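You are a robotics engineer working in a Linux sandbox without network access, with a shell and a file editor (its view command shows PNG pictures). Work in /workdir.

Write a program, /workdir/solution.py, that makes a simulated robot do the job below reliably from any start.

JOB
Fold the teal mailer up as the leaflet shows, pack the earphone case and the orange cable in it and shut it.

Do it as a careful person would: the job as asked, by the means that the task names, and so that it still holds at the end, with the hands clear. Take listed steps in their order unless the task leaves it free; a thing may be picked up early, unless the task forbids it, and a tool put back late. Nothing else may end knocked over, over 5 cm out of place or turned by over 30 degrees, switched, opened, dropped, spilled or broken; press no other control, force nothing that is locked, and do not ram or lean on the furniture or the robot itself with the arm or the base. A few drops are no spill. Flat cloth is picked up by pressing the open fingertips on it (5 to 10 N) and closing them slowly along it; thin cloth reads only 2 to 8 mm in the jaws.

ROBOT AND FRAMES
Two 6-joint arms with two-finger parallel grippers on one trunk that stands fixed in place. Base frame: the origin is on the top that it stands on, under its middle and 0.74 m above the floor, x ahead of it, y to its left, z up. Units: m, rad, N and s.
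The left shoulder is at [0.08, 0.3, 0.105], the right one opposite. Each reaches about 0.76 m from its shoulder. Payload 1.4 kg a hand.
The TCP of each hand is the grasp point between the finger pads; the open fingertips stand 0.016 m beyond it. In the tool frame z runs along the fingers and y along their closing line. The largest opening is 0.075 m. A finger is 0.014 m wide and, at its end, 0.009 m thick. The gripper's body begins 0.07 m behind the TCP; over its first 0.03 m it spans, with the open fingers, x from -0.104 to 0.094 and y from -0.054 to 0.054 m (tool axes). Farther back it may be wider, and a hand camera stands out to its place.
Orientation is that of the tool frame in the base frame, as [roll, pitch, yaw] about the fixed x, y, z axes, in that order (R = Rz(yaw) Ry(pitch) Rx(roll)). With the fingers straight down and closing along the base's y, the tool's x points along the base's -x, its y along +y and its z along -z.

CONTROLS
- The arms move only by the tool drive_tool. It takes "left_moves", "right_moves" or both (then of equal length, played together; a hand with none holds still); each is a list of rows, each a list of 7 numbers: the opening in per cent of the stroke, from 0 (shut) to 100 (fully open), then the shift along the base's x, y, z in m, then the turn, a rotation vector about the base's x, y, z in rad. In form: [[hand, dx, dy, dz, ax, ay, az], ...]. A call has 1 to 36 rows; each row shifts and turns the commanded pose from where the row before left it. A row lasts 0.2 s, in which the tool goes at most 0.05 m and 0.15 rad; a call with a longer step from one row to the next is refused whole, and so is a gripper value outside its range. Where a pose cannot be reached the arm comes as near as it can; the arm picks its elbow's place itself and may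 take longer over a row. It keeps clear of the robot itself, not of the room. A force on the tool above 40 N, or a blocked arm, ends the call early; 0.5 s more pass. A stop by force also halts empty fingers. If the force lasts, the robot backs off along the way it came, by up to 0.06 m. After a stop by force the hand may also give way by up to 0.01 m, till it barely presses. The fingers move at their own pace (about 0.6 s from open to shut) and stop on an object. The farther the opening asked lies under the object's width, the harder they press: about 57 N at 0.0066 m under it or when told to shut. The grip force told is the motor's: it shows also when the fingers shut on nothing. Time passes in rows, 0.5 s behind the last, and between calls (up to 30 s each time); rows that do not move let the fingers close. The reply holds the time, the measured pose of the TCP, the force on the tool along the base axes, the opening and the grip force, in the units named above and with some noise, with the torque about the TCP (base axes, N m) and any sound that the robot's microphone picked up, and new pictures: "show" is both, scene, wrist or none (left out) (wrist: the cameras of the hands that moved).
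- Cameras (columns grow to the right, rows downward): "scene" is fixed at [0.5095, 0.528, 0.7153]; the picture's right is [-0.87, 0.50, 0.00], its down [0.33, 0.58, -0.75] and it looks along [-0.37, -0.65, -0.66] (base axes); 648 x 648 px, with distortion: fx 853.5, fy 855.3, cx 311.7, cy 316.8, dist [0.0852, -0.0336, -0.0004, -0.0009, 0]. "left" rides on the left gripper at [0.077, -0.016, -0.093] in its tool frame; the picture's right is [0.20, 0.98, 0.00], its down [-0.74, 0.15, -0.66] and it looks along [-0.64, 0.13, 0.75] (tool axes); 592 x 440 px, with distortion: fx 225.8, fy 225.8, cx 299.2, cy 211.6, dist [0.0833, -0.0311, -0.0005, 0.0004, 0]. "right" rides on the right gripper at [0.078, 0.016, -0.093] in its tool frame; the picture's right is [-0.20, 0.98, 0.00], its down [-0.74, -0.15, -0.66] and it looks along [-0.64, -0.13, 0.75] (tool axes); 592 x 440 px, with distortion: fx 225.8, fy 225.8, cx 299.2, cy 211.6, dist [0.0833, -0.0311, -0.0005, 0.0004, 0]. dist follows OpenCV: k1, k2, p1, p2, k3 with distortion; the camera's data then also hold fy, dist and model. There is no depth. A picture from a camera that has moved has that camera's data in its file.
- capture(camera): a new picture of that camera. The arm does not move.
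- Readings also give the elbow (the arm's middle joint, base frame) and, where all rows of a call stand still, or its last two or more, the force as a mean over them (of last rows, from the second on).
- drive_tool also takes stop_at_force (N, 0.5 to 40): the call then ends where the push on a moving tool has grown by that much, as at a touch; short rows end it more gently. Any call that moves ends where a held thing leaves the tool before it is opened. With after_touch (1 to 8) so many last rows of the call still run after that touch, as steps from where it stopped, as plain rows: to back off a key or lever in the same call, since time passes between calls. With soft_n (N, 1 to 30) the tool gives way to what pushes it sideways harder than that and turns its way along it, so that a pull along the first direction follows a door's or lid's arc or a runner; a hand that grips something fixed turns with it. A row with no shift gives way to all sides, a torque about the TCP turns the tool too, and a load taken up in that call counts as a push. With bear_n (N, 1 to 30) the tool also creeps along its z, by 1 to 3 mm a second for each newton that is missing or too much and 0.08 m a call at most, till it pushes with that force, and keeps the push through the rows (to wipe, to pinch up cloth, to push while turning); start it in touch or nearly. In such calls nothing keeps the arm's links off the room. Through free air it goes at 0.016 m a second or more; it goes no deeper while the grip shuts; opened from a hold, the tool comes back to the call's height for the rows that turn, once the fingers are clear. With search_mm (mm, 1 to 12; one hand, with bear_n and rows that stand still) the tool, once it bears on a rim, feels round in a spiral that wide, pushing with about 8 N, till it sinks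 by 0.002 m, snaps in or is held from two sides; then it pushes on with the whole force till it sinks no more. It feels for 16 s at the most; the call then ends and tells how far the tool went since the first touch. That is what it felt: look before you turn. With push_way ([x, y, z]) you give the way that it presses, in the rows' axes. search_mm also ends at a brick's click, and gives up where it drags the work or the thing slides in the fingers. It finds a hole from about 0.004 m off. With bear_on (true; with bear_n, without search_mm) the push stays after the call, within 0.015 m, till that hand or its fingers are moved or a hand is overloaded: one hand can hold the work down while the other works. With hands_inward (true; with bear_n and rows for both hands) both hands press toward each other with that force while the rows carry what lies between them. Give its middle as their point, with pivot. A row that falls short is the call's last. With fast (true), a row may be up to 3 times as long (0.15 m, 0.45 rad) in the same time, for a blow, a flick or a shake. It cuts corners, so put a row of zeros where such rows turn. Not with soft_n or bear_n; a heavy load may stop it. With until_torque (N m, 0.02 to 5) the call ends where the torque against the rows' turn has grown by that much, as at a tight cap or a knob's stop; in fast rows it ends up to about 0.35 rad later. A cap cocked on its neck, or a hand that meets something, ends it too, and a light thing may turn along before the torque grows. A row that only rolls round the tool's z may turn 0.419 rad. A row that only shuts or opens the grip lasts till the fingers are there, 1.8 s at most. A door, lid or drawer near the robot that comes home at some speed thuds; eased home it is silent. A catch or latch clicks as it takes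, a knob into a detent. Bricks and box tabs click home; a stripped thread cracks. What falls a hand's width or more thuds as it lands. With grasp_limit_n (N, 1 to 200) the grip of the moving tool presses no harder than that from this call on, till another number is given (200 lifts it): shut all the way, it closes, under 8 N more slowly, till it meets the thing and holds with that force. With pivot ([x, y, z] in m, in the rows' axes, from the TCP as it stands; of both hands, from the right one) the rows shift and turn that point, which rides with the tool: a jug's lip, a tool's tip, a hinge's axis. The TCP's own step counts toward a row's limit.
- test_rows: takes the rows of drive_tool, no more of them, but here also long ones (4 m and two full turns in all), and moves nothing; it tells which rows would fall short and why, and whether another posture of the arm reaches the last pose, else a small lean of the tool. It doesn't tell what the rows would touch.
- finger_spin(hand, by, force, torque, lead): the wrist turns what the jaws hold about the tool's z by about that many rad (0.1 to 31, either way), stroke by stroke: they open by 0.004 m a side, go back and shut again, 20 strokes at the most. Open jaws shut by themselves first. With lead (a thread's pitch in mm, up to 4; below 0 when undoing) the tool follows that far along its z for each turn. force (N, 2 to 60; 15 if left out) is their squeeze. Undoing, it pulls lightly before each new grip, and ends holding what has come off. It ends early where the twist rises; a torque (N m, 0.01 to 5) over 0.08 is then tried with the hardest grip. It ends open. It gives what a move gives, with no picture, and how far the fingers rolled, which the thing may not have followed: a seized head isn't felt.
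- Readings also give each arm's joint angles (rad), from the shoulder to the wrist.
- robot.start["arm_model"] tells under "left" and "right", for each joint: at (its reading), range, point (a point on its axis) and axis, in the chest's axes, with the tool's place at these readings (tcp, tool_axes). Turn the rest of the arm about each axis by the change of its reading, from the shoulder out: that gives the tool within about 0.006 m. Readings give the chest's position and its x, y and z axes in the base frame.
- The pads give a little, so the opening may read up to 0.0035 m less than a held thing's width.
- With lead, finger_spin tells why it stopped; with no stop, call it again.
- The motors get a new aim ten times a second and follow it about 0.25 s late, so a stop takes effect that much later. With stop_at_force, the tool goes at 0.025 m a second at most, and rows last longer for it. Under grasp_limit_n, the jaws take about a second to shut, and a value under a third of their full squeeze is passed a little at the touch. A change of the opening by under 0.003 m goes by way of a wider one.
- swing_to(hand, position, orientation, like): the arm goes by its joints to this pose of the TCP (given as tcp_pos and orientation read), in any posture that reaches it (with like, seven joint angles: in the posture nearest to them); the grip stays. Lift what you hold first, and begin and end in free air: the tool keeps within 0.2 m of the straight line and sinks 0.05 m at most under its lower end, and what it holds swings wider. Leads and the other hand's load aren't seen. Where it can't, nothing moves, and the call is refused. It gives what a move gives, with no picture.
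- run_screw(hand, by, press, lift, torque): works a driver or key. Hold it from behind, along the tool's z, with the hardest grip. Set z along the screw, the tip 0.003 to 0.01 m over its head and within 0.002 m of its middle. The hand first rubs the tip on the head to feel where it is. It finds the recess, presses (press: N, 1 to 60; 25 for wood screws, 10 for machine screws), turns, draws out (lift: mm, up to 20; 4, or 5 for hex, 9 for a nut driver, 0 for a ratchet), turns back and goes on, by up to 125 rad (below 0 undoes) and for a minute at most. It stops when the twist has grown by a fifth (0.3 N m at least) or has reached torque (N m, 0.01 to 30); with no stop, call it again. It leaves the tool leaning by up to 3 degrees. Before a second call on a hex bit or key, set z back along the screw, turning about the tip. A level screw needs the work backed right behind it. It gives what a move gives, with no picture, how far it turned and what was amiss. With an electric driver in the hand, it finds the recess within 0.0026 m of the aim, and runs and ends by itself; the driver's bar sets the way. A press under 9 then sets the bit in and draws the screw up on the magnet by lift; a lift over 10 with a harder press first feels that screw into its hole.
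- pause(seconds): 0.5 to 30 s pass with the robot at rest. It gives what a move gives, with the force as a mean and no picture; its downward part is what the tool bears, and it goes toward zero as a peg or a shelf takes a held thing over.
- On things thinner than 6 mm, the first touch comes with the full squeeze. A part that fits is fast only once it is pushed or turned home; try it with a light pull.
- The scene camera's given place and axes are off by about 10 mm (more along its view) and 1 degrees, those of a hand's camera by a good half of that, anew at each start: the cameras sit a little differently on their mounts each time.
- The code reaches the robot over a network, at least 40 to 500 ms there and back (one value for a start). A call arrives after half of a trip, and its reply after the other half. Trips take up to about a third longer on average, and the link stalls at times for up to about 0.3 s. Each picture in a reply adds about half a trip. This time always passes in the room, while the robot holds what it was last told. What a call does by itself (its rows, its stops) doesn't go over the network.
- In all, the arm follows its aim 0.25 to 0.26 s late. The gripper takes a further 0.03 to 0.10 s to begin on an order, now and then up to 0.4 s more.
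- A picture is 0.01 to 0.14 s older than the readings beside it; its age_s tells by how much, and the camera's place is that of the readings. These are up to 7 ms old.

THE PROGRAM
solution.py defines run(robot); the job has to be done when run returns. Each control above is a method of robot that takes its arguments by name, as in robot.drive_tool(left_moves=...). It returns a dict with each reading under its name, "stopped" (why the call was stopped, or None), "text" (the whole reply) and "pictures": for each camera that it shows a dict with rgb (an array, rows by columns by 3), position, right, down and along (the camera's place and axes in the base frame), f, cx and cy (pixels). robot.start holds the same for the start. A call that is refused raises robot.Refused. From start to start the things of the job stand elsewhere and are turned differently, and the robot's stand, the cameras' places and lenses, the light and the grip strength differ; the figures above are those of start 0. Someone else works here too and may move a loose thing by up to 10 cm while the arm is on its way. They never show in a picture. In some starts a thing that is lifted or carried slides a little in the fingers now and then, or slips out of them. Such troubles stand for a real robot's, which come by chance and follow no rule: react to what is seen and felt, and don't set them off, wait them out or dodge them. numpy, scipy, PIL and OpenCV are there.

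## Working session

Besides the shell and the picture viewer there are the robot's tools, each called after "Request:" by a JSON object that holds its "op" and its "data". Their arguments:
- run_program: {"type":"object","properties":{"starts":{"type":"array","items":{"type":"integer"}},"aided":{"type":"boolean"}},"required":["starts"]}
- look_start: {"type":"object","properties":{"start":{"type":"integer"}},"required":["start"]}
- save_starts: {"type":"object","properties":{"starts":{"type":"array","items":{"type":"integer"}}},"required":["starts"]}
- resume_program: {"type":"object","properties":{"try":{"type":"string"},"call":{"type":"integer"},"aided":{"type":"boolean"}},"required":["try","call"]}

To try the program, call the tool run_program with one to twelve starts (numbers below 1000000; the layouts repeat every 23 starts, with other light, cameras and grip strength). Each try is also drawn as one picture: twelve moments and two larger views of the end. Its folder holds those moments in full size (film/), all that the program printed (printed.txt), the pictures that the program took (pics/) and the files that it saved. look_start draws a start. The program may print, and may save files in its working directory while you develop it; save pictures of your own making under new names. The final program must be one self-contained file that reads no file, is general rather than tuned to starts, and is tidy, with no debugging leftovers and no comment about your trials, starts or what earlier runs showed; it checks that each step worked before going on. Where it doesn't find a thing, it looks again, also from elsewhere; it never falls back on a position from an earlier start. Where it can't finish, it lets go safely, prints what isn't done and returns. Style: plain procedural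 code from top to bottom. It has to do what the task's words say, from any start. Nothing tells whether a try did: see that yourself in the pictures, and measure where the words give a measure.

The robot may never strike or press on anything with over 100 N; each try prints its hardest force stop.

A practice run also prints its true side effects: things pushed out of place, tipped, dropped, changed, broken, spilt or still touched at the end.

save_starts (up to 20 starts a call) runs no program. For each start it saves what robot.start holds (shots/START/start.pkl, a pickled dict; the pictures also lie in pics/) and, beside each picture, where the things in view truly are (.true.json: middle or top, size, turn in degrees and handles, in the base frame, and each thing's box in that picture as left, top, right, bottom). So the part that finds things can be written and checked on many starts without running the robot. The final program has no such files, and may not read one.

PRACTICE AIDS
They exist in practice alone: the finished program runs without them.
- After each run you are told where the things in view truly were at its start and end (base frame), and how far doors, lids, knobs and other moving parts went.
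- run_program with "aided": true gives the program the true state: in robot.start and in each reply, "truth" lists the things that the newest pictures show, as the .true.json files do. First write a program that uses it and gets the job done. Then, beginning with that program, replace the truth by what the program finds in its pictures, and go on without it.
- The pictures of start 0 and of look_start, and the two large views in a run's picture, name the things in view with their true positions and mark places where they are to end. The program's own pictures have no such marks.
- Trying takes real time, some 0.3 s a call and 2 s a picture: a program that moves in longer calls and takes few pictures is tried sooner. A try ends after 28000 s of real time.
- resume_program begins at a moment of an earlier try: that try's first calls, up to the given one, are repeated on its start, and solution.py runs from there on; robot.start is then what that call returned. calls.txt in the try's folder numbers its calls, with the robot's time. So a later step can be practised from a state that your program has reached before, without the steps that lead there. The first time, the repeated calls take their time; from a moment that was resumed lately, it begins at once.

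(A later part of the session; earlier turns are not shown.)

```bash
cd /workdir; cat dev/p6.py; echo ------; cat dev/p7.py
```

```text
def place():
    drive([{'right':(np.array([0.35,-0.35,0.12]),ori(-10),0),'left':(np.array([0.35,0.3,0.12]),ori(0),0)}])
    both=lambda u,v,z:{'left':T(u,v,z,0),'right':T(u,-v,z,0)}
    way=[both(82,168,25),dict(both(82,168,-3),step=0.008),dict(both(82,132,-3),step=0.01)]
    drive(way); rp('squeeze')
    c0,a0=S['c'],S['a']; way=[]
    for f in (.33,.66,1):
        S['c']=c0+(np.array([0.343,0.032,0])-c0)*f; S['a']=a0*(1-f)
        way.append(both(82,132,-3))
    drive(way,step=0.01); rp('pull')
    drive([both(82,170,-3),both(82,170,40)],step=0.02); rp('off'); frame()

def U(u,v,z,az,tilt,roll):
    return M(-1,u,v,z,az,tilt,az-90+roll,100,37)

def back_wall():
    P=lambda z:T(104,60,z,-30,15)
    drive([{'left':P(25),'right':U(-90,165,70,90,30,0)},{'right':U(-160,155,35,90,62,10)},{'right':U(-168,155,12,90,66,10)}]); rp('ready')
    drive([{'left':P(-19)}],step=0.006); rp('press',['left'])
    drive([{'right':U(-170,105,12,90,66,10)}],step=0.015); rp('under',['right'])
    H=lambda z:M(1,8,60,z,88,54,0)
    drive([{'left':P(25),'step':0.008},{'left':H(45)}]); rp('release'); hold('left',H,25); rp('hold')

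def Q(b,r,v,az,tilt,roll,off,k=0.5,bias=0):
    u,z=arc(-56.5,-1,r,b,off); return {'right':loaded('right',U(u,v,z,az,tilt,roll),wall_force(-1,b,r,k,bias))}

def back_wall2():
    H1=lambda z:M(1,8,60,z,88,54,0); H2=lambda z:M(1,14,112,z,88,54,0)
    drive([Q(20,112,98,90,66,20,6),Q(40,110,95,90,66,38,3),Q(62,108,92,90,66,55,0),Q(85,105,90,90,66,68,-3),Q(105,102,88,90,66,75,-6)],step=0.015); rp('wing')
    drive([Q(85,105,90,90,66,68,-3,0.3),Q(62,108,90,90,66,55,0,0),Q(50,108,88,90,66,48,4,0)],step=0.015); rp('back')
    drive([{'left':H1(4),'step':0.015},{'left':H1(16)},{'left':H2(16)}]); hold('left',H2,25,16); rp('hold')
    drive([Q(62,108,88,90,66,55,0,0.2),Q(85,105,88,90,66,68,-3),Q(105,102,86,90,66,75,-6)],step=0.015); rp('wing')
    drive([Q(122,100,85,90,64,78,-7)],step=0.015); rp('wing')
    drive([Q(138,98,84,90,60,80,-8)],step=0.015); rp('wing')
    drive([Q(152,98,84,90,56,80,-8)],step=0.015); rp('wing')
    drive([Q(122,100,86,90,64,78,-3,0.2),Q(100,102,88,90,66,75,0,0),Q(85,105,90,90,66,68,5,0),Q(76,108,95,92,66,65,12,0),Q(76,108,170,95,66,65,12,0)],step=0.012); rp('out')
    drive([{'right':U(-20,210,100,92,40,30)},{'left':H2(4),'step':0.015},{'left':H2(25)}]); rp('off')

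def front_wall():
    frame(); S['ang']=dict(B=70)
    H=lambda z:M(1,-14,-15,z,100,30,-85)
    def P(f,az,tilt,r,off,k=0.45):
        u,z=arc(56.5,1,r,f,off); return loaded('right',M(-1,u,35,z,az,tilt,0),wall_force(1,f,r,k))
    drive([{'right':M(-1,100,150,70,100,35,0),'left':M(1,30,100,40,92,42,-45)},{'left':M(1,10,40,30,96,33,-80)},{'right':M(-1,138,50,20,88,62,0),'left':H(25)}]); hold('left',H,22); rp('hold'); S['ang']=None
    drive([{'right':M(-1,136,35,-28,88,62,0)},{'right':M(-1,110,35,-28,74,64,0)}],step=0.02); rp('under',['right'])
    drive([{'right':P(*a)} for a in ((0,74,64,54,22),(30,75,64,52,13),(60,75,62,50,9),(90,72,58,50,9))],step=0.012); rp('fold 90')
    drive([{'right':P(*a)} for a in ((115,72,54,48,9),(135,75,50,48,8),(155,77,48,48,7))],step=0.012); rp('fold',['right'])
    drive([{'right':P(f,80,47,r,off,0)} for f,r,off in ((135,48,10),(110,48,12),(80,48,14),(72,90,14))],step=0.015); rp('back')



def G(s,z=22,g=0,u=57.5,v=45,tilt=37):
    return M(s,u,v,z,82,tilt,-90,g)

def pinch_front(s):
    h=hand(s)
    drive([{h:G(s,85,100,64)},{h:G(s,22,100,61),'step':0.02},{h:G(s,22,45,60),'n':2}]+[{h:G(s,22,g)} for g in (36,28,21,15,10,5,0,0)]); rp('pinch',[h])

def unpinch(s):
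    h=hand(s)
    drive([{h:G(s,22,g,58)} for g in (10,20,30,40)]+[{h:G(s,90,40,66)}])

def front_ear(s):
    h=hand(s)
    V=lambda u,v,z:M(s,u,v,z,90,39,-90)
    def P(f,rho=40,r=22,off=9,k=0.16):
        p,n=on('EFl',dict(F=86,EFl=f),56.5+r,90+rho,off)
        return push(s,V(*p),n*spring(k,f,rho))
    drive([{h:V(50,140,85)},{h:V(88,132,80)},{h:V(88,130,22)}]); rp('ready',[h])
    drive([P(0,off=12),P(30),P(60),P(90)],step=0.012); rp('ear',[h])
    drive([P(115),P(140)],step=0.012); rp('ear',[h])
    drive([P(165)],step=0.012); rp('ear',[h])
    drive([P(140,k=0),P(110,k=0),P(80,k=0,off=14),{h:V(20,130,85)}],step=0.02); rp('out',[h])


def Lg(s,B,L,g=0,v=70,r=102,off=0):
    p,n=on('L',dict(B=B,L=L),-56.5-r,v,off); up=np.cross(n,[0,1,0])*1.0
    up*=np.sign(up[2]); t=np.radians(58)
    return D(s,p,-(np.sin(t)*np.array([0,1,0])+np.cos(t)*up),-up,g)

def grip_lid(s,B,L=0):
    h=hand(s)
    drive([{h:Lg(s,B,L,100,150,135,-4)},{h:Lg(s,B,L,100,off=-4),'step':0.02},{h:Lg(s,B,L,45,off=-4),'n':2}]+[{h:Lg(s,B,L,g,off=-4)} for g in (36,28,21,15,10,5,0,0)]); rp('grip',[h])

def ungrip_lid(s,B,L=0):
    h=hand(s)
    drive([{h:Lg(s,B,L),'step':0.012}]+[{h:Lg(s,B,L,g)} for g in (15,30,60)]+[{h:Lg(s,B,L,60,150,135)}]); rp('ungrip',[h])

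def back_ear(s,B=88):
    h=hand(s)
    def P(f,r=24,rho=36,off=8,k=0.12):
        p,n=on('EBl',dict(B=B,EBl=f),-56.5-r,90+rho,off)
        return push(s,M(s,*p,90,55,-10),n*spring(k,f,rho))
    drive([{h:M(s,-40,195,70,90,50,-35)},{h:M(s,-88,175,28,90,55,-10)},{h:M(s,-88,132,24,90,55,-10)}]); rp('ready',[h])
    drive([P(0,off=18),P(30,off=12),P(60),P(90),P(115),P(140),P(152)],step=0.012); rp('ear')
    drive([P(140,k=0),{h:M(s,-24,78,78,90,55,-10)},{h:M(s,-10,150,90,90,52,-10)}],step=0.02); rp('out')

def under_chain(s,P,F):
    h,k=hand(s),hand(-s)
    U=lambda v,z:M(s,12,v,z,90,58,0)
    drive([{h:U(245,50)},{h:U(245,15),k:rolled(-s,P,10),'step':0.012,'n':8}]); rp('rolled')
    drive([{h:U(200,15)}],step=0.012); rp('under')
    drive([{k:P,'n':5},push(-s,P,F)],step=0.008); rp('down')

def one_finger(s,o,b,tilt,rho=42,off=8,F=0,g=0):
    p,n=on('Il',dict(Ol=o,Cl=b*.6,Il=b*.4),12,163.2+rho,off)
    return push(s,M(s,*p,90,tilt,0,g,-g*0.375),n*F)

def two_fingers(s,c,i,F,r=26,rho=42):
    a=dict(Ol=90,Cl=c,Il=i)
    p,n=on('Il',a,12,163.2+rho,4.5); q,m=on('Ol',a,12,93.3+r,4.5)
    d=q-p; tilt=np.degrees(np.arctan2(-d[2],d[1])); w=np.linalg.norm(d)-9
    return push(s,M(s,*(p+q)/2,90,tilt,0,np.clip(w/0.75,0,100)),F)

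def side_wall(s):
    h=hand(s)
    drive([one_finger(s,25,6,58,off=16),one_finger(s,45,8,58,off=10,F=1),one_finger(s,70,10,60,F=1.5)],step=0.012); rp('raise')
    drive([dict(one_finger(s,75,10,60,F=1.5,g=100),n=4),one_finger(s,90,14,60,F=2,g=100)],step=0.012); rp('open')
    drive([dict(two_fingers(s,40,15,(0,-4,-2)),n=4)],step=0.012); rp('curl')
    drive([dict(two_fingers(s,70,20,(0,-4,-4)),n=4)],step=0.012); rp('roll')
    drive([dict(two_fingers(s,90,40,(0,-4,-5)),n=4)],step=0.012); rp('roll')
    drive([dict(two_fingers(s,92,68,(0,-4,-4)),n=4)],step=0.012); rp('roll')
    drive([dict(two_fingers(s,90,90,(0,-3,-3)),n=4)],step=0.012); rp('roll')
    drive([dict(push(s,M(s,12,90,24,90,0,0,0),(0,-2,-3)),n=4)],step=0.012); rp('shut')

def E(s,z,w,u=0,v=76,tilt=56):
    return M(s,u,v,z,86,tilt,-90,w/0.75)

def press_ears(s,D=14):
    h=hand(s)
    drive([{h:E(s,95,58,-4)},{h:E(s,66,58,-4),'step':0.012}]); rp('over',[h])
    drive([dict(push(s,E(s,61,58,-4),(0,0,-5)),n=2)]+[dict(push(s,E(s,z,w,u),(0,0,-f)),n=2) for z,w,u,f in ((58,46,-3,7),(55,34,-2,9),(52,22,-1,11),(49,12,0,D))]); rp('pressed',[h])

def vee(s,b,F,rho=37,r=27,u=10,g=None):
    c=min(.68*b,78); a=dict(Ol=90,Cl=c,Il=b-c)
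    p,n=on('Il',a,u,163.2+rho,4.5); q,m=on('Ol',a,u,93.3+r,4.5)
    d=q-p; tilt=np.degrees(np.arctan2(-d[2],d[1])); w=np.linalg.norm(d)-9
    return push(s,M(s,*(p+q)/2,90,min(tilt,(180-b)*.6),0,np.clip(w/0.75,0,100) if g is None else g),F)

def Rl(s,u,v,z,tilt,pitch,w,g=None):
    """the inner pad's tip at (u, v, z), jaws w apart"""
    R=rot('z',S['a'])@rot('x',-s*tilt)@rot('y',pitch)@DOWN
    return A(u,s*v,z,R,w/0.75 if g is None else g,-s*w/2)

def Rv(s,b,c,tilt,pitch,F,o=90,w=None,u=-4,rho=42,gap=0,g=None):
    p,n=on('Il',dict(Ol=o,Cl=c,Il=b-c),u,163.2+rho,0); t=np.radians(tilt); d=94.8+gap-p[1]
    if w is None: w=d/np.cos(t) if tilt>0 else d*np.cos(t)-(65-p[2])*np.sin(t)
    return push(s,Rl(s,*p,tilt,pitch,min(w,75),g),F)

def raise_side(s):
    h=hand(s)
    def f(o,b,tilt,pitch,off,F,w=0):
        p,n=on('Il',dict(Ol=o,Cl=b*.6,Il=b*.4),0,163.2+42,off)
        return push(s,Rl(s,*p,tilt,pitch,w),n*F)
    drive([f(25,6,58,5,16,0),f(45,8,58,10,10,1),f(70,10,60,18,6,1),dict(f(75,10,60,20,5,1,75),n=4),f(90,14,60,22,3,1.5,75)],step=0.012); rp('raise')
    drive([dict(Rv(s,35,25,56,24,(0,-2,-1),w=72),n=2),dict(Rv(s,55,42,48,25,(0,-2,-2),gap=2),n=2),dict(Rv(s,72,55,40,23,(0,-1,-3)),n=2),dict(Rv(s,87,63,33,20,(0,-1,-4)),n=2)],step=0.012); rp('V')

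def roll_in(s):
    drive([dict(Rv(s,108,88,25,14,(0,-1,-4)),n=2),dict(Rv(s,130,100,14,10,(0,-1,-4)),n=2)]); rp('roll')

def latch(s):
    h=hand(s)
    drive([dict(Rv(s,148,100,0,10,(0,0,-4)),n=2),dict(Rv(s,158,100,-13,10,(0,0,-4)),n=3)]); rp('deep',[h])
    P=lambda t,D:push(s,Rl(s,-4,84,24,t,10,18,0),(0,0,-D))
    drive([dict(P(-13,8),n=6)]); rp('shut',[h])
    drive([dict(P(-10,8),n=4)],grasp_limit_n=11); rp('light',[h])
    for D in (16,24):
        drive([P(-10,D)],step=0.006); rp('down',[h])
        if 'click' in S['heard']: break
    drive([P(-10,2)],step=0.012)
    p,R=pose(h)
    drive([{h:(p,R,36),'n':3},{h:(p-R[:,2]*0.06,R,36)}],step=0.015,grasp_limit_n=200); rp('out',[h])

def E(s,z,w,u=0,v=76,tilt=56):
    return M(s,u,v,z,80,tilt,-90,w/0.75)

def press_ears(s,D=12):
    h=hand(s)
    drive([{h:E(s,95,66,-4)},{h:E(s,66,66,-4),'step':0.012}]); rp('over',[h])
    drive([dict(push(s,E(s,61,66,-4),(0,0,-5)),n=2)]+[dict(push(s,E(s,z,w,u),(0,0,-f)),n=2) for z,w,u,f in ((58,54,-3,7),(55,42,-2,9),(52,30,-1,11),(49,18,0,D))]); rp('pressed',[h])
------

def front_wall():
    frame(); S['ang']=dict(B=72)
    H=lambda z:M(1,-15,-15,z,92,30,-90)
    def P(f,az,tilt,r,off,k=0.45):
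        u,z=arc(56.5,1,r,f,off); return loaded('right',M(-1,u,35,z,az,tilt,0),wall_force(1,f,r,k))
    drive([{'right':M(-1,100,150,70,100,35,0),'left':M(1,30,100,40,92,42,-45)},{'left':M(1,10,40,30,92,33,-82)},{'right':M(-1,138,50,20,88,62,0),'left':H(25)}]); hold('left',H,22); rp('hold'); S['ang']=None
    drive([{'right':M(-1,136,35,-28,88,62,0)},{'right':M(-1,110,35,-28,74,64,0)}],step=0.02); rp('under',['right'])
    drive([{'right':P(*a)} for a in ((0,74,64,54,22),(30,75,64,52,13),(60,75,62,50,9),(90,72,58,50,9))],step=0.012); rp('fold 90')
    drive([{'right':P(*a)} for a in ((115,72,54,48,9),(135,75,50,48,8),(155,77,48,48,7,0.5))],step=0.012); rp('fold',['right']); wait(12); rp('held')
    drive([{'right':P(f,80,47,r,off,0)} for f,r,off in ((135,48,10),(110,48,12),(85,48,14),(80,95,14))],step=0.015); rp('back')
    S['ang']=dict(B=72,F=88)
    drive([{'left':H(4),'step':0.015},{'left':H(40)},{'left':M(1,0,60,85,90,34,-85)},{'left':M(1,0,150,95,90,45,-50),'right':M(-1,20,200,100,95,45,-30)}]); rp('off')

def back_press():
    frame()
    H=lambda z:M(1,-2,122,z,90,54,0)
    def P(b,az,tilt,off,k=0.45,v=60,r=48):
        u,z=arc(-56.5,-1,r,b,off); return {'right':loaded('right',M(-1,u,v,z,az,tilt,-90),wall_force(-1,b,r,k))}
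    drive([{'left':M(1,-2,150,70,90,54,0),'right':M(-1,-85,200,70,125,58,-70)},{'left':H(25),'right':M(-1,-98,165,42,148,62,-90)}]); hold('left',H,24); rp('hold')
    drive([{'right':M(-1,-98,60,42,150,62,-90)}],step=0.025); rp('behind',['right']); S['ang']=None
    drive([P(72,150,62,9,0),P(90,145,56,9,0.1),P(108,140,48,9,0.2),P(125,135,38,8,0.3),P(140,130,30,7),P(155,125,25,6,0.55)],step=0.012); rp('pressed'); wait(12); rp('held')
    drive([P(135,130,32,8,0),P(110,140,48,10,0),P(85,145,56,12,0),{'right':M(-1,-88,60,46,145,58,-90)}],step=0.015); rp('let go')
    drive([{'right':M(-1,-88,170,48,140,58,-90)},{'right':M(-1,-40,210,100,100,45,-50)}],step=0.025)
    drive([{'left':H(4),'step':0.015},{'left':H(30)},{'left':M(1,0,160,95,90,45,-50)}]); rp('off')

def pinch_front(s):
    h=hand(s)
    drive([{h:G(s,85,100,57)},{h:G(s,22,100,57),'step':0.02},{h:G(s,22,45,57),'n':2}]+[{h:G(s,22,g)} for g in (36,28,21,15,10,5,0,0)]); rp('pinch',[h])

def unpinch(s):
    h=hand(s)
    drive([{h:G(s,22,g)} for g in (10,20,30,40)]+[{h:G(s,90,40)}])

def front_ear(s):
    h=hand(s)
    V=lambda u,v,z:M(s,u,v,z,90,39,-90)
    def P(f,rho=40,r=22,off=9,k=0.07):
        p,n=on('EFl',dict(F=89,EFl=f),56.5+r,90+rho,off)
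        return push(s,V(*p),n*spring(k,f,rho))
    drive([{h:V(50,150,90)},{h:V(95,130,85)},{h:V(95,128,22)}]); rp('ready',[h])
    drive([P(-10,off=12),P(25),P(60),P(90),P(115),P(135),P(150)],step=0.012); rp('ear'); wait(2)
    drive([P(130,k=0),P(105,k=0),P(80,k=0,off=14),{h:V(15,130,30)}],step=0.02); rp('out',[h])

def back_ear(s,B=88):
    h=hand(s)
    def P(f,r=18,rho=38,off=8,k=0.07):
        p,n=on('EBl',dict(B=B,EBl=f),-56.5-r,90+rho,off)
        return push(s,M(s,*p,90,55,-10),n*spring(k,f,rho))
    drive([{h:M(s,0,170,45,90,48,-60)},{h:M(s,-40,190,45,90,52,-30)},{h:M(s,-93,175,24,90,55,-10)},{h:M(s,-93,130,20,90,55,-10)}]); rp('ready',[h])
    drive([P(-10,off=14),P(25,off=11),P(60),P(90)],step=0.012); rp('ear')
    drive([P(115),P(135),P(150)],step=0.012); rp('ear'); wait(2)
    drive([P(130,k=0),P(105,k=0),P(80,k=0,off=14),{h:M(s,-10,150,50,90,55,-10)}],step=0.02); rp('out')

def guide_lid(s):
    h=hand(s); P=lambda g,v=70,r=90,off=-5:Lg(s,90,0,g,v,r,off)
    drive([{h:P(100,150,125,4)},{h:P(100,off=4),'step':0.02},{h:P(50,off=-2),'n':3}]+[{h:P(g)} for g in (42,35,28,22,16,11,11)]); rp('guide')

def unguide(s):
    h=hand(s); P=lambda g,v=70,r=90,off=0:Lg(s,90,0,g,v,r,off)
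    drive([{h:P(60),'n':3},{h:P(60,160,135)}]); rp('unguide',[h])

def carry(c,a,poses,n=8,**kw):
    c0,a0=S['c'],S['a']; way=[]
    for f in np.linspace(0,1,n+1)[1:]:
        S['c']=c0+(np.array([*c,0])-c0)*f; S['a']=a0+(a-a0)*f; way.append(poses())
    drive(way,step=0.01,**kw)

PITCH=25
def raise_side(s):
    h=hand(s)
    def f(o,b,tilt,pitch,off,F,w=0):
        p,n=on('Il',dict(Ol=o,Cl=b*.6,Il=b*.4),0,163.2+42,off)
        return push(s,Rl(s,*p,tilt,pitch,w),n*F)
    drive([f(25,6,58,5,16,0),f(45,8,58,10,10,1),f(65,10,60,14,7,1)],step=0.012); rp('raise')
    carry((0.305,0.02*s),15*s,lambda:{**f(65,10,60,14,7,1),hand(-s):G(-s)}); rp('turned'); frame()
    drive([{**push(-s,G(-s),(0,0,-14)),**f(70,10,60,20,6,1)},dict(f(75,10,60,22,5,1,75),n=4),f(90,14,60,24,3,1.5,75)],step=0.012); rp('raise')
    drive([dict(Rv(s,35,25,56,25,(0,-2,-1),w=72),n=2),dict(Rv(s,55,42,48,25,(0,-2,-2),gap=2),n=2),dict(Rv(s,72,55,40,25,(0,-1,-3)),n=2),dict(Rv(s,87,63,33,25,(0,-1,-4)),n=2)],step=0.012); rp('V')

def guide_lid(s):
    h=hand(s); P=lambda g,v=70,r=85,off=-8:Lg(s,90,0,g,v,r,off)
    drive([{h:P(100,150,125,4)},{h:P(100,off=4),'step':0.02},{h:P(50,off=-2),'n':3}]+[{h:P(g)} for g in (42,35,28,22,16,11,11)]); rp('guide')

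def latch(s):
    h=hand(s); U=-8
    V=lambda b,c,t,rho:dict(Rv(s,b,c,t,PITCH,(0,0,-4),u=U,rho=rho),n=2)
    drive([V(108,88,25,40),V(130,100,14,36)]); rp('roll',[h])
    drive([V(148,100,2,33),V(158,100,-8,32)]); rp('deep',[h])
    P=lambda t,D:push(s,Rl(s,U,83,37,t,PITCH,14,0),(0,0,-D))
    drive([dict(P(-8,6),n=6)]); rp('shut',[h])
    drive([dict(P(-8,6),n=4)],grasp_limit_n=11); rp('light',[h])
    for D in (16,24):
        drive([P(-8,D)],step=0.006); rp('down',[h])
        if 'click' in S['heard']: break
    drive([P(-8,2)],step=0.012)
    p,R=pose(h)
    drive([{h:(p,R,50),'n':3},{h:(p+rot('z',S['a'])@[0,0.008*s,0.045],rot(rot('z',S['a'])[:,0],-10*s)@R,50)}],step=0.015,grasp_limit_n=200); rp('out',[h])

def raise_side(s):
    h=hand(s)
    def f(o,b,tilt,pitch,off,F,w=0):
        p,n=on('Il',dict(Ol=o,Cl=b*.6,Il=b*.4),0,163.2+42,off)
        return push(s,Rl(s,*p,tilt,pitch,w),n*F)
    drive([f(25,6,58,5,16,0),f(45,8,58,10,10,1),f(65,10,60,14,7,1)],step=0.012); rp('raise')
    carry((0.297,0.025*s),12*s,lambda:{**f(65,10,60,14,7,1),hand(-s):G(-s)}); rp('turned'); frame()
    drive([{**push(-s,G(-s),(0,0,-14)),**f(70,10,60,20,6,1)},dict(f(75,10,60,22,5,1,75),n=4),f(90,14,60,24,3,1.5,75)],step=0.012); rp('raise')
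    drive([dict(Rv(s,35,25,56,25,(0,-2,-1),w=72),n=2),dict(Rv(s,55,42,48,26,(0,-2,-2),gap=2),n=2),dict(Rv(s,72,55,40,28,(0,-1,-3)),n=2),dict(Rv(s,87,63,33,29,(0,-1,-4)),n=2)],step=0.012); rp('V')

def E(s,z,w,u=0,v=76,tilt=57):
    return M(s,u,v,z,77,tilt,-90,w/0.75)

def press_ears(s,D=8):
    h=hand(s)
    drive([{h:E(s,85,54,0)},{h:E(s,68,54,-2),'step':0.012}]); rp('over',[h])
    drive([dict(push(s,E(s,62,54,-2),(0,0,-4)),n=2)]+[dict(push(s,E(s,z,w,u),(0,0,-f)),n=2) for z,w,u,f in ((59,46,-1,6),(57,38,0,D),(56,32,0,D))]); rp('pressed',[h])

def latch(s):
    h=hand(s); U=-8
    V=lambda b,c,t,pitch,rho,u=U:dict(Rv(s,b,c,t,pitch,(0,0,-4),u=u,rho=rho),n=2)
    drive([V(90,66,15,29,40,-4),V(94,70,0,28,38,-5)]); rp('upright',[h])
    drive([V(110,90,-2,25,36,-6),V(130,100,-4,22,34)]); rp('roll',[h])
    drive([V(148,100,-6,20,32),V(158,100,-8,20,31)]); rp('deep',[h])
    P=lambda t,D:push(s,Rl(s,U,85,37,t,20,14,0),(0,0,-D))
    drive([dict(P(-8,6),n=6)]); rp('shut',[h])
    drive([dict(P(-8,6),n=4)],grasp_limit_n=11); rp('light',[h])
    for D in (16,24):
        drive([P(-8,D)],step=0.006); rp('down',[h])
        if 'click' in S['heard']: break
    drive([P(-8,2)],step=0.012)
    p,R=pose(h)
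    drive([{h:(p,R,50),'n':3},{h:(p+rot('z',S['a'])@[0.01,0.008*s,0.045],rot(rot('z',S['a'])[:,0],-10*s)@R,50)}],step=0.015,grasp_limit_n=200); rp('out',[h])

def E(s,u,z,v=80):
    return M(s,u,v,z,80,60,-100)

def press_ears(s,D=7):
    h=hand(s)
    drive([{h:E(s,-10,90)},{h:E(s,-30,72),'step':0.012}]); rp('over',[h])
    drive([dict(push(s,E(s,-30,62),(0,0,-4)),n=3),dict(push(s,E(s,-20,60),(2,0,-D)),n=3),dict(push(s,E(s,-14,58),(1,0,-D)),n=2)]); rp('pressed',[h])

def latch(s):
    h=hand(s); U=-8
    V=lambda b,c,t,pitch,rho,D,u=U:dict(Rv(s,b,c,t,pitch,(0,0,-D),u=u,rho=rho),n=2)
    drive([V(96,72,24,29,42,5,-4),V(108,88,14,28,40,6,-5)]); rp('upright',[h])
    drive([V(120,95,7,26,38,7,-6),V(134,100,0,23,36,7)]); rp('roll',[h])
    drive([V(148,100,-5,20,34,7),V(158,100,-8,20,33,7)]); rp('deep',[h])
    P=lambda t,D:push(s,Rl(s,U,85,35,t,20,14,0),(0,0,-D))
    drive([dict(P(-8,7),n=6)]); rp('shut',[h])
    drive([dict(P(-8,7),n=4)],grasp_limit_n=11); rp('light',[h])
    for D in (16,24):
        drive([P(-8,D)],step=0.006); rp('down',[h])
        if 'click' in S['heard']: break
    drive([P(-8,2)],step=0.012)
    p,R=pose(h)
    drive([{h:(p,R,50),'n':3},{h:(p+rot('z',S['a'])@[0.01,0.008*s,0.045],rot(rot('z',S['a'])[:,0],-10*s)@R,50)}],step=0.015,grasp_limit_n=200); rp('out',[h])

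def top_press(s,D=18):
    h=hand(s); P=lambda z:Rl(s,0,87,z,-4,20,0)
    drive([{h:P(85),'n':4},{h:P(68),'step':0.01}]); rp('over',[h])
    drive([push(s,P(66),(0,0,-D))],step=0.008); rp('top',[h])
    drive([{h:P(70),'step':0.015},{h:P(85)}]); rp('off',[h])

def latch(s):
    h=hand(s); U=-11
    V=lambda b,c,t,pitch,rho,D,u=U:dict(Rv(s,b,c,t,pitch,(0,0,-D),u=u,rho=rho),n=2)
    drive([V(96,72,24,28,42,5,-6),V(108,88,14,26,40,6,-8)]); rp('upright',[h])
    drive([V(120,95,7,24,38,7,-10),V(134,100,2,22,36,7)]); rp('roll',[h])
    drive([V(148,100,-2,20,34,7),V(158,100,-4,20,33,7)]); rp('deep',[h])
    P=lambda t,D:push(s,Rl(s,U,85,35,t,20,14,0),(0,0,-D))
    drive([dict(P(-4,7),n=6)]); rp('shut',[h])
    drive([dict(P(-4,7),n=4)],grasp_limit_n=11); rp('light',[h])
    for D in (16,24,30):
        drive([P(-4,D)],step=0.006); rp('down',[h])
        if 'click' in S['heard']: break
    drive([P(-4,2)],step=0.012)
    p,R=pose(h)
    drive([{h:(p,R,50),'n':3},{h:(p+rot('z',S['a'])@[0.01,0.008*s,0.045],rot(rot('z',S['a'])[:,0],-10*s)@R,50)}],step=0.015,grasp_limit_n=200); rp('out',[h])

def back_ear(s,B=86):
    h=hand(s)
    def P(f,r=16,rho=38,off=8,k=0.08,B=B):
        p,n=on('EBl',dict(B=B,EBl=f),-56.5-r,90+rho,off)
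        return push(s,M(s,*p,90,55,-10),n*spring(k,f,rho))
    drive([{h:M(s,-30,200,70,90,50,-30)},{h:M(s,-93,175,24,90,55,-10)},{h:M(s,-93,130,18,90,55,-10)}]); rp('ready',[h])
    drive([P(-10,off=14),P(25,off=11),P(60),P(90),P(115),P(140),P(162,B=80)],step=0.012); rp('ear'); wait(9)
    drive([P(140,k=0),P(115,k=0),P(90,k=0,off=14),{h:M(s,-20,160,50,90,55,-10)}],step=0.02); rp('out')

def front_ear(s):
    h=hand(s)
    V=lambda u,v,z:M(s,u,v,z,90,39,-90)
    def P(f,rho=40,r=22,off=9,k=0.07):
        p,n=on('EFl',dict(F=89,EFl=f),56.5+r,90+rho,off)
        return push(s,V(*p),n*spring(k,f,rho))
    drive([{h:M(s,10,165,90,90,48,-50)},{h:V(50,150,90)},{h:V(95,130,85)},{h:V(95,128,22)}]); rp('ready',[h])
    drive([P(-10,off=12),P(25),P(60),P(90),P(115),P(135),P(156)],step=0.012); rp('ear'); wait(6)
    drive([P(135,k=0),P(115,k=0),P(90,k=0,off=14),{h:V(15,130,40)}],step=0.02); rp('out',[h])

def raise_side(s):
    h=hand(s)
    def f(o,b,tilt,pitch,off,F,w=0,rho=42):
        p,n=on('Il',dict(Ol=o,Cl=b*.6,Il=b*.4),0,163.2+rho,off)
        return push(s,Rl(s,*p,tilt,pitch,w),n*F)
    drive([f(25,6,58,5,16,0,rho=34),f(45,8,58,10,10,1,rho=32),f(65,10,60,14,7,1,rho=34)],step=0.012); rp('raise')
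    carry((0.297,0.025*s),12*s,lambda:{**f(65,10,60,14,7,1,rho=34),hand(-s):G(-s)}); rp('turned'); frame()
    drive([{**push(-s,G(-s),(0,0,-14)),**f(70,10,60,20,6,1,rho=37)},dict(f(75,10,60,22,5,1,75,rho=39),n=4),f(90,14,60,24,3,1.5,75)],step=0.012); rp('raise')
    drive([dict(Rv(s,35,25,56,25,(0,-2,-1),w=72),n=2),dict(Rv(s,55,42,48,26,(0,-2,-2),gap=2),n=2),dict(Rv(s,72,55,40,28,(0,-1,-3)),n=2),dict(Rv(s,87,63,33,29,(0,-1,-4)),n=2)],step=0.012); rp('V')

def side(s,first):
    h,k=hand(s),hand(-s)
    carry((0.32,0.018*s),0,lambda:{k:G(-s),h:M(s,0,220,100,95,48,-35)},n=5); rp('shift'); frame()
    under_chain(s,G(-s),(0,0,-14))
    raise_side(s)
    drive([{k:G(-s)}],step=0.012); unpinch(-s); frame()
    if first: press_ears(-s); frame()
    else: drive([{k:G(-s,100,40,40,130)}]); rp('free')
    latch(s)
    if first: drive([{k:E(-s,-14,60),'step':0.015},{k:E(-s,10,95,110)}]); rp('off')
    frame(); top_press(s); frame()
```

```bash
cd /workdir; cat dev/p8.py; echo ------; cat dev/p9.py; echo ------; cat dev/p10.py
```

```text
def upright(s):
    h=hand(s); Q=lambda u,v,z:M(s,u,v,z,100,56,-80)
    def P(b,off,F=0,v=80,r=90):
        u,z=arc(-56.5,-1,r,b,off); return push(s,Q(u,v,z),(F,0,0))
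    drive([{h:M(s,-20,175,85,92,50,-50)},{h:Q(-115,165,85)},{h:Q(-115,80,80)}]); rp('behind',[h])
    drive([P(75,12),P(85,10),P(94,9,1)],step=0.012); rp('pushed',[h]); wait(3)
    drive([P(80,14),{h:Q(-90,175,85)},{h:M(s,-20,200,90,92,50,-40)}],step=0.025); rp('upright',[h])

def top_press(s,D=18):
    h=hand(s); P=lambda z:Rl(s,0,87,z,0,17,0)
    drive([{h:P(76),'n':4},{h:P(68),'step':0.01}]); rp('over',[h])
    drive([push(s,P(66),(0,0,-D))],step=0.008); rp('top',[h])
    drive([{h:P(70),'step':0.015},{h:Rl(s,15,95,85,10,12,0)}]); rp('off',[h])

def side(s,first):
    h,k=hand(s),hand(-s)
    carry((0.32,0.018*s),0,lambda:{k:G(-s),h:M(s,0,220,100,95,48,-35)},n=5); rp('shift'); frame()
    under_chain(s,G(-s),(0,0,-14))
    raise_side(s)
    drive([{k:G(-s)}],step=0.012); unpinch(-s); frame()
    drive([{k:G(-s,100,40,40,130)}]); rp('free')
    latch(s)
    frame(); top_press(s); frame()
------

TILT=61
BB=88
def Sd(s,p,w,y,roll=0,tilt=None,az=90):
    """hand from the side, jaws along u, w apart; the point y ahead of their middle is at p"""
    R=rot('z',S['a'])@rot('y',roll)@rot('z',-S['a'])@lean(s*az,tilt or TILT,s*(az-180))
    return A(p[0],s*p[1],p[2],R,np.clip(w/0.75,0,100),s*y)

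def lid_pt(r,v,L=0,off=-1.5,B=None): return on('L',dict(B=B or BB,L=L),-119.2-r,v,off)[0]

def close(h,P,w0,w1=0):
    ws=[w for w in (34,27,21,16,11,7,4,0,0) if w1<=w<w0]
    return [{h:P(w)} for w in ws]

def grip_lid(s):
    h=hand(s); P=lambda w,v=68,r=42:Sd(s,lid_pt(r,v),w,0)
    drive([{h:P(75,165,75)},{h:P(75),'step':0.02},{h:P(36),'n':2}]+close(h,P,36)); rp('grip')

def ungrip_lid(s):
    h=hand(s); P=lambda w,v=68,r=42:Sd(s,lid_pt(r,v),w,0)
    drive([{h:P(w)} for w in (8,16,26,40)]+[{h:P(40,165,75)}]); rp('ungrip',[h])

def wing(s,k=0.14):
    h=hand(s)
    def P(f,rho=32,off=3,r=38):
        p,n=on('Wl',dict(B=BB,Wl=f),-119.2-r,82+rho,off)
        w=75 if f<100 else min(75,p[0]-lid_pt(r,0,off=0)[0]+(150-f)*0.7)
        return push(s,Sd(s,p,w,w/2+9*np.clip((110-f)/40,0,1),tilt=np.interp(f,(75,135),(61,70))),n*spring(k,f,rho))
    drive([{h:Sd(s,(-85,170,125),75,46)},P(-20,off=10)]); rp('ready',[h])
    drive([P(0,off=6),P(25),P(50),P(75),P(95)],step=0.012); rp('wing')
    drive([P(115),P(135),P(150)],step=0.012); rp('wing')
    Q=lambda w:Sd(s,lid_pt(30,59,off=-3),w,0,tilt=70)
    drive([{h:Q(w)} for w in (16,11,7,4,0,0)]); rp('pinch')

def unwing(s):
    h=hand(s); Q=lambda w,v,r=30:Sd(s,lid_pt(r,v,off=0),w,-w/2+2,tilt=np.interp(v,(60,110),(70,60)))
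    drive([{h:Q(12,59)},{h:Q(25,60)},{h:Q(40,65)},{h:Q(52,78)},{h:Q(55,105,52)},{h:Q(55,160,75)}],step=0.02); rp('let go')

def corner(s,L,T,F=(0,0,0),rho=31,v=35,extra=0,roll=None):
    a=dict(B=BB,L=L,T=T)
    p,n=on('T',a,-229.1-rho,v,0); q,m=on('L',a,-229.1+rho,v,0); d=p-q
    w=np.linalg.norm(d)+extra
    return push(s,Sd(s,q,w,-w/2,np.degrees(np.arctan2(-d[2],d[0])) if roll is None else roll),F)

def tuck(s,k=0.22):
    h=hand(s)
    def P(f,roll,rho=33,off=6):
        p,n=on('T',dict(B=BB,T=f),-229.1-rho,35,off)
        return push(s,Sd(s,p,75,37.5+9*np.clip((110-f)/60,0,1),roll),n*spring(k,f,rho))
    drive([{h:Sd(s,(-90,150,190),75,46,-10)},{h:Sd(s,(-90,35,205),75,46,-10)}]); rp('ready',[h])
    drive([P(0,-10),P(25,-15),P(50,-20),P(75,-25),P(95,-30)],step=0.012); rp('tuck')
    drive([dict(corner(s,0,100,(0,0,-4),extra=12),n=3),dict(corner(s,0,103,(0,0,-4)),n=3)]); rp('V')

def shut(s):
    h=hand(s)
    for Ls in ((12,24,36),(48,58),(64,69)):
        drive([corner(s,L,120,(0,0,-4)) for L in Ls],step=0.012); rp('lid',[h])
    P=lambda L,w,roll,D:push(s,Sd(s,lid_pt(80,35,L,6),w,-w/2-4,roll),(0,0,-D))
    drive([dict(P(72,55,28,3),n=3),dict(P(80,70,5,4),n=3)]); rp('free',[h])
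    drive([P(92,70,0,8)],step=0.008); rp('down',[h]); wait(8); rp('held',[h])
    drive([{h:Sd(s,(20,35,85),70,-39),'step':0.01},{h:Sd(s,(20,150,130),70,-39)}]); rp('off',[h]); wait(5); rp('end',[h])

def follow(way,gain=0.8,most=12,tag=None,**kw):
    """drive through the poses one at a time, adding to each command what the joints have lagged so far"""
    lag=S.setdefault('lag',{})
    for w in way:
        cmd={}; want={}
        for h in HANDS:
            if h in w:
                want[h]=ik(h,*w[h][:2],joints(h))[0]
                p,R,_,_=fk(h,want[h]+lag.get(h,0)); cmd[h]=(p,R,w[h][2])
        drive([cmd],step=0.012,**kw)
        for h in want:
            d=lag.get(h,0)+gain*(want[h]-joints(h))
            over=np.abs(KP*d/(most*np.array([.35,.35,.35,.22,.2,.06]))).max()
            lag[h]=d/max(over,1)
        if tag:
            rp(tag+' '+' '.join(str(qerr(h)[1]) for h in want),list(want))

def tuck(s):
    h,k=hand(s),hand(-s); H=Sd(-s,lid_pt(30,59,off=-3),0,0,tilt=70)
    def P(f,roll,rho=36,off=6):
        p,n=on('T',dict(B=BB,T=f),-229.1-rho,35,off)
        return {h:Sd(s,p,75,37.5+9*np.clip((110-f)/60,0,1),roll),k:H}
    drive([{h:Sd(s,(-90,150,190),75,46,-10)},{h:Sd(s,(-90,35,210),75,46,-10)}]); rp('ready',[h])
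    S['lag']={}
    follow([P(0,-10),P(15,-10),P(30,-15),P(42,-15),P(54,-20),P(66,-20),P(78,-25),P(90,-30),P(100,-30)],tag='tuck')
    follow([{**corner(s,0,100,extra=14),k:H},{**corner(s,0,103),k:H}],tag='V')

def lid_hold(s,w=0,v=62,r=42): return Sd(s,lid_pt(r,v),w,0)
def wing_hold(s,w=0): return Sd(s,lid_pt(32,58,off=-3),w,0,tilt=70)

def grip_lid(s):
    h=hand(s); P=lambda w,v=62,r=42:lid_hold(s,w,v,r)
    drive([{h:P(75,165,75)},{h:P(75),'step':0.02},{h:P(36),'n':2}]+close(h,P,36)); rp('grip')

def ungrip_lid(s):
    h=hand(s); P=lambda w,v=62,r=42:lid_hold(s,w,v,r)
    drive([{h:P(w)} for w in (8,16,26,40)]+[{h:P(40,165,75)}]); rp('ungrip',[h])

def wing(s,H):
    h,k=hand(s),hand(-s)
    def P(f,rho=41,r=54,off=3):
        p,n=on('Wl',dict(B=BB,Wl=f),-119.2-r,82+rho,off)
        w=75 if f<100 else min(75,p[0]-lid_pt(r,0,off=0)[0]+(150-f)*0.7)
        return {h:Sd(s,p,w,w/2+9*np.clip((110-f)/40,0,1),tilt=np.interp(f,(75,135),(61,70))),k:H}
    drive([{h:Sd(s,(-85,170,125),75,46)},P(-20,off=10)]); rp('ready',[h])
    S['lag']={}
    follow([P(8),P(26),P(44),P(62),P(80,40),P(98,38,50),P(116,35,45),P(135,32,40)],tag='wing')
    drive([{h:wing_hold(s,w),k:H} for w in (24,16,11,7,4,0,0)],step=0.012); rp('pinch')

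def unwing(s):
    h=hand(s); Q=lambda w,v,r=32:Sd(s,lid_pt(r,v,off=0),w,-w/2+2,tilt=np.interp(v,(60,110),(70,60)))
    drive([{h:Q(12,58)},{h:Q(25,60)},{h:Q(40,65)},{h:Q(52,78)},{h:Q(55,105,45)},{h:Q(55,160,75)}],step=0.02); rp('let go')

def tuck(s,H):
    h,k=hand(s),hand(-s)
    def P(f,roll,rho=38,off=6):
        p,n=on('T',dict(B=BB,T=f),-229.1-rho,35,off)
        return {h:Sd(s,p,75,37.5+9*np.clip((110-f)/60,0,1),roll),k:H}
    drive([{h:Sd(s,(-90,150,190),75,46,-10)},{h:Sd(s,(-90,35,210),75,46,-10)}]); rp('ready',[h])
    S['lag']={}
    follow([P(5,-10),P(22,-10),P(38,-15),P(54,-20),P(70,-20),P(85,-25),P(100,-30)],tag='tuck')
    follow([{**corner(s,0,100,extra=14),k:H},{**corner(s,0,103),k:H}],tag='V')

def crease(f,M0): return M0*np.interp(f,(-5,12,45,90,150),(0,0.9,1,1.2,1.5))*1000

def wing(s,H):
    h,k=hand(s),hand(-s)
    def P(f,rho=38,r=52,off=3,load=1):
        p,n=on('Wl',dict(B=BB,Wl=f),-119.2-r,82+rho,off); F=n*crease(f,0.09)/rho*load
        w=75 if f<100 else min(75,p[0]-lid_pt(r,0,off=0)[0]+(150-f)*0.6)
        p=p+[6*F[0]-1.5*F[1],0,0]
        return {**push(s,Sd(s,p,w,w/2+9*np.clip((110-f)/40,0,1),tilt=np.interp(f,(75,135),(61,70))),F),**push(-s,H,F*[-1,1,0])}
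    drive([{h:Sd(s,(-85,170,125),75,46)},P(-20,off=10)]); rp('ready',[h])
    for w in ([P(0),P(12),P(30)],[P(50)],[P(70)],[P(90)],[P(110,36,48)],[P(130,33,42,load=0.4)]):
        drive(w,step=0.01); rp('wing')
    drive([{h:wing_hold(s,w),k:H} for w in (24,16,11,7,4,0,0)],step=0.012); rp('pinch')

def corner(s,L,T,F=(0,0,0),rho=31,v=12,extra=0,roll=None):
    a=dict(B=BB,L=L,T=T)
    p,n=on('T',a,-229.1-rho,v,0); q,m=on('L',a,-229.1+rho,v,0); d=p-q
    w=np.linalg.norm(d)+extra
    return push(s,Sd(s,q,w,-w/2,np.degrees(np.arctan2(-d[2],d[0])) if roll is None else roll),F)

def tuck(s,H):
    h,k=hand(s),hand(-s)
    def P(f,roll,rho=36,off=5):
        p,n=on('T',dict(B=BB,T=f),-229.1-rho,12,off); F=n*crease(f,0.13)/rho
        p=p+[3*F[0]-1*F[2],0,0]
        return {**push(s,Sd(s,p,75,37.5+9*np.clip((110-f)/60,0,1),roll),F),**push(-s,H,F*[-1,0,0])}
    drive([{h:Sd(s,(-90,150,190),75,46,-10)},{h:Sd(s,(-90,12,210),75,46,-10)}]); rp('ready',[h])
    for w in ([P(0,-10),P(12,-10),P(30,-10)],[P(50,-15)],[P(70,-20)],[P(90,-25)],[P(102,-30)]):
        drive(w,step=0.01); rp('tuck')
    drive([{**corner(s,0,100,(0,0,-4),extra=14),k:H,'n':3},{**corner(s,0,105,(0,0,-3)),'n':3}]); rp('V')

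def shut(s):
    h=hand(s)
    for Ls in ((12,24),(36,48),(58,),(64,69)):
        drive([corner(s,L,120,(0,0,-4)) for L in Ls],step=0.012); rp('lid',[h])
    P=lambda L,w,roll,D:push(s,Sd(s,lid_pt(80,12,L,6),w,-w/2-4,roll),(0,0,-D))
    drive([dict(P(72,55,28,3),n=3),dict(P(80,70,5,4),n=3)]); rp('free',[h])
    drive([P(92,70,0,8)],step=0.008); rp('down',[h]); wait(8); rp('held',[h])
    drive([{h:Sd(s,(20,12,85),70,-39),'step':0.01},{h:Sd(s,(-10,150,120),70,-39)}]); rp('off',[h]); wait(5); rp('end',[h])

def corner(s,L,T,F=(0,0,0),rho=34,v=12,extra=0,off=0,roll=None):
    a=dict(B=BB,L=L,T=T)
    p,n=on('T',a,-229.1-rho,v,off); q,m=on('L',a,-229.1+rho,v,0); d=p-q
    w=min(75,np.linalg.norm(d)+extra)
    return push(s,Sd(s,p,w,w/2,np.degrees(np.arctan2(-d[2],d[0])) if roll is None else roll),F)

def tuck(s,H):
    h,k=hand(s),hand(-s)
    def P(f,roll,rho=39,w=75,load=1):
        p,n=on('T',dict(B=BB,T=f),-229.1-rho,12,np.interp(f,(0,50),(5,-2))); F=n*crease(f,0.14)/rho*load
        p=p+[3*F[0]-1*F[2],0,0]
        return {**push(s,Sd(s,p,w,w/2+9*np.clip((110-f)/60,0,1),roll),F),**push(-s,H,F*[-1,0,0])}
    drive([{h:Sd(s,(-90,150,190),75,46,-10)},{h:Sd(s,(-90,12,210),75,46,-10)}]); rp('ready',[h])
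    for w in ([P(0,-10),P(12,-10),P(30,-10)],[P(50,-15),P(70,-20)],[P(90,-25),P(105,-28)],[P(120,-28,38,58,0.9)],[P(128,-26,37,40,0.7)]):
        drive(w,step=0.01); rp('tuck')
    drive([{**corner(s,0,130,(0,0,-3),off=-2),k:H,'n':3},{**corner(s,0,130,(0,0,-2)),'n':3}]); rp('V')

def shut(s):
    h=hand(s)
    for Ls in ((12,24),(36,48),(58,),(64,69)):
        drive([corner(s,L,130,(0.5,0,-2)) for L in Ls],step=0.012); rp('lid',[h])
    P=lambda L,w,roll,D:push(s,Sd(s,lid_pt(78,12,L,3),w,-w/2-2,roll),(0,0,-D))
    drive([dict(P(70,42,30,2),n=3)]); rp('free',[h])
    drive([dict(P(72,55,15,2),n=3),dict(P(78,70,0,3),n=3)]); rp('free',[h])
    drive([P(92,70,0,7)],step=0.008); rp('down',[h]); wait(8); rp('held',[h])
    drive([{h:Sd(s,(20,12,75),70,-39),'step':0.01},{h:Sd(s,(20,12,150),70,-39,tilt=50)}]); rp('off',[h]); wait(5); rp('end',[h])

def corner(s,L,T,N=0,rho=31,v=5,extra=4,off=0,roll=None):
    a=dict(B=BB,L=L,T=T)
    p,n=on('T',a,-229.1-rho,v,off); q,m=on('L',a,-229.1+rho,v,0); d=p-q
    w=min(75,np.linalg.norm(d)+extra); e=np.radians(180-BB-L)
    F=-N*np.array([np.cos(e),0,np.sin(e)])+np.interp(L,(0,12,70),(0,0.9,1.2))*m
    return push(s,Sd(s,p,w,w/2,np.degrees(np.arctan2(-d[2],d[0])) if roll is None else roll),F)

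def tuck(s,H):
    h,k=hand(s),hand(-s)
    def P(f,roll,rho=38,w=75,load=1):
        p,n=on('T',dict(B=BB,T=f),-229.1-rho,5,np.interp(f,(0,50),(5,-2))); F=n*crease(f,0.14)/rho*load
        p=p+[3*F[0]-1*F[2],0,0]
        return {**push(s,Sd(s,p,w,w/2+9*np.clip((110-f)/60,0,1),roll),F),**push(-s,H,F*[-1,0,0])}
    drive([{h:Sd(s,(-90,150,190),75,46,-10)},{h:Sd(s,(-90,5,210),75,46,-10)}]); rp('ready',[h])
    for w in ([P(0,-10),P(12,-10),P(30,-10)],[P(50,-15),P(70,-20)],[P(90,-25),P(108,-28,36,66)]):
        drive(w,step=0.01); rp('tuck')
    drive([{**corner(s,0,112,5.5,off=-2),k:H,'n':4}]); rp('V')

def shut(s):
    h,k=hand(s),hand(-s)
    Br=lambda u,v,z:Sd(-s,(u,v,z),0,0,tilt=52,az=118)
    drive([corner(s,L,112,5.5) for L in (12,24,34)],step=0.012); rp('lid',[h]); frame()
    drive([{k:Sd(-s,(-80,140,70),0,0,tilt=55,az=100)},{k:Br(-88,22,38)},{k:Br(-74,22,36),'step':0.008}]); rp('brace')
    for Ls in ((46,),(56,),(64,),(72,)):
        drive([{**corner(s,L,112,6),**push(-s,Br(-72,22,36),(np.interp(L,(40,70),(0.5,2.5)),0,0))} for L in Ls],step=0.012); rp('lid')
    P=lambda L,w,roll,D:push(s,Sd(s,lid_pt(80,5,L,3),w,-w/2-2,roll),(0,0,-D))
    drive([{**P(73,50,25,2),k:Br(-72,22,36),'n':4}]); rp('free',[h])
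    drive([dict(P(76,60,10,2),n=3),dict(P(82,70,0,3),n=3)]); rp('free',[h])
    drive([P(92,70,0,7)],step=0.008); rp('down',[h]); wait(8); rp('held',[h])
    drive([{h:Sd(s,(20,5,75),70,-39),k:Br(-85,25,45),'step':0.01},{h:Sd(s,(20,12,150),70,-39,tilt=50),k:Br(-85,150,100)}]); rp('off',[h]); wait(5); rp('end',[h])
------

def pack(s,name,width,u,v,pitch,yaw=0):
    h=hand(s); t=S['truth'][name]; c=np.array(t['centre'][:2]+[0.]); y0=(t['yaw']-(-90 if s>0 else 10)+90)%180-90+(-90 if s>0 else 10)
    P=lambda z,g:(c+[0,0,z/1000+0.018],ori(y0),g)
    drive([{h:P(80,100)}],show='wrist'); rp('above',[h])
    drive([{h:P(25,100)},{h:P(5,100),'step':0.01}],show='wrist'); rp('down',[h])
    drive([{h:P(5,0),'n':5}],grasp_limit_n=30); rp('grip',[h])
    B=lambda u,z,p,g=0:A(u,v,z,rot('z',S['a'])@rot('y',p)@ori(-90*s+yaw),g)
    drive([{h:P(88,0),'step':0.02},{h:B(u*.2+4,88,0)}],step=0.03,show='both'); rp('over',[h]); print(S['truth'][name])
    drive([{h:B(u*.5,50,pitch*.5)},{h:B(u*.85,28,pitch)},{h:B(u,6,pitch),'step':0.008}],step=0.015,show='both'); rp('in',[h]); print(S['truth'][name])
    g=(width+7)/0.75
    drive([{h:B(u,6,pitch,g),'n':4},{h:B(u*.85,30,pitch,g)},{h:B(u*.5,50,pitch*.5,g)},{h:B(u*.2+4,88,0,g)}],step=0.015,grasp_limit_n=200,show='both'); rp('out',[h]); print(S['truth'][name])
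    drive([{h:M(s,0,190,110,90,40,-80,100)}])
```

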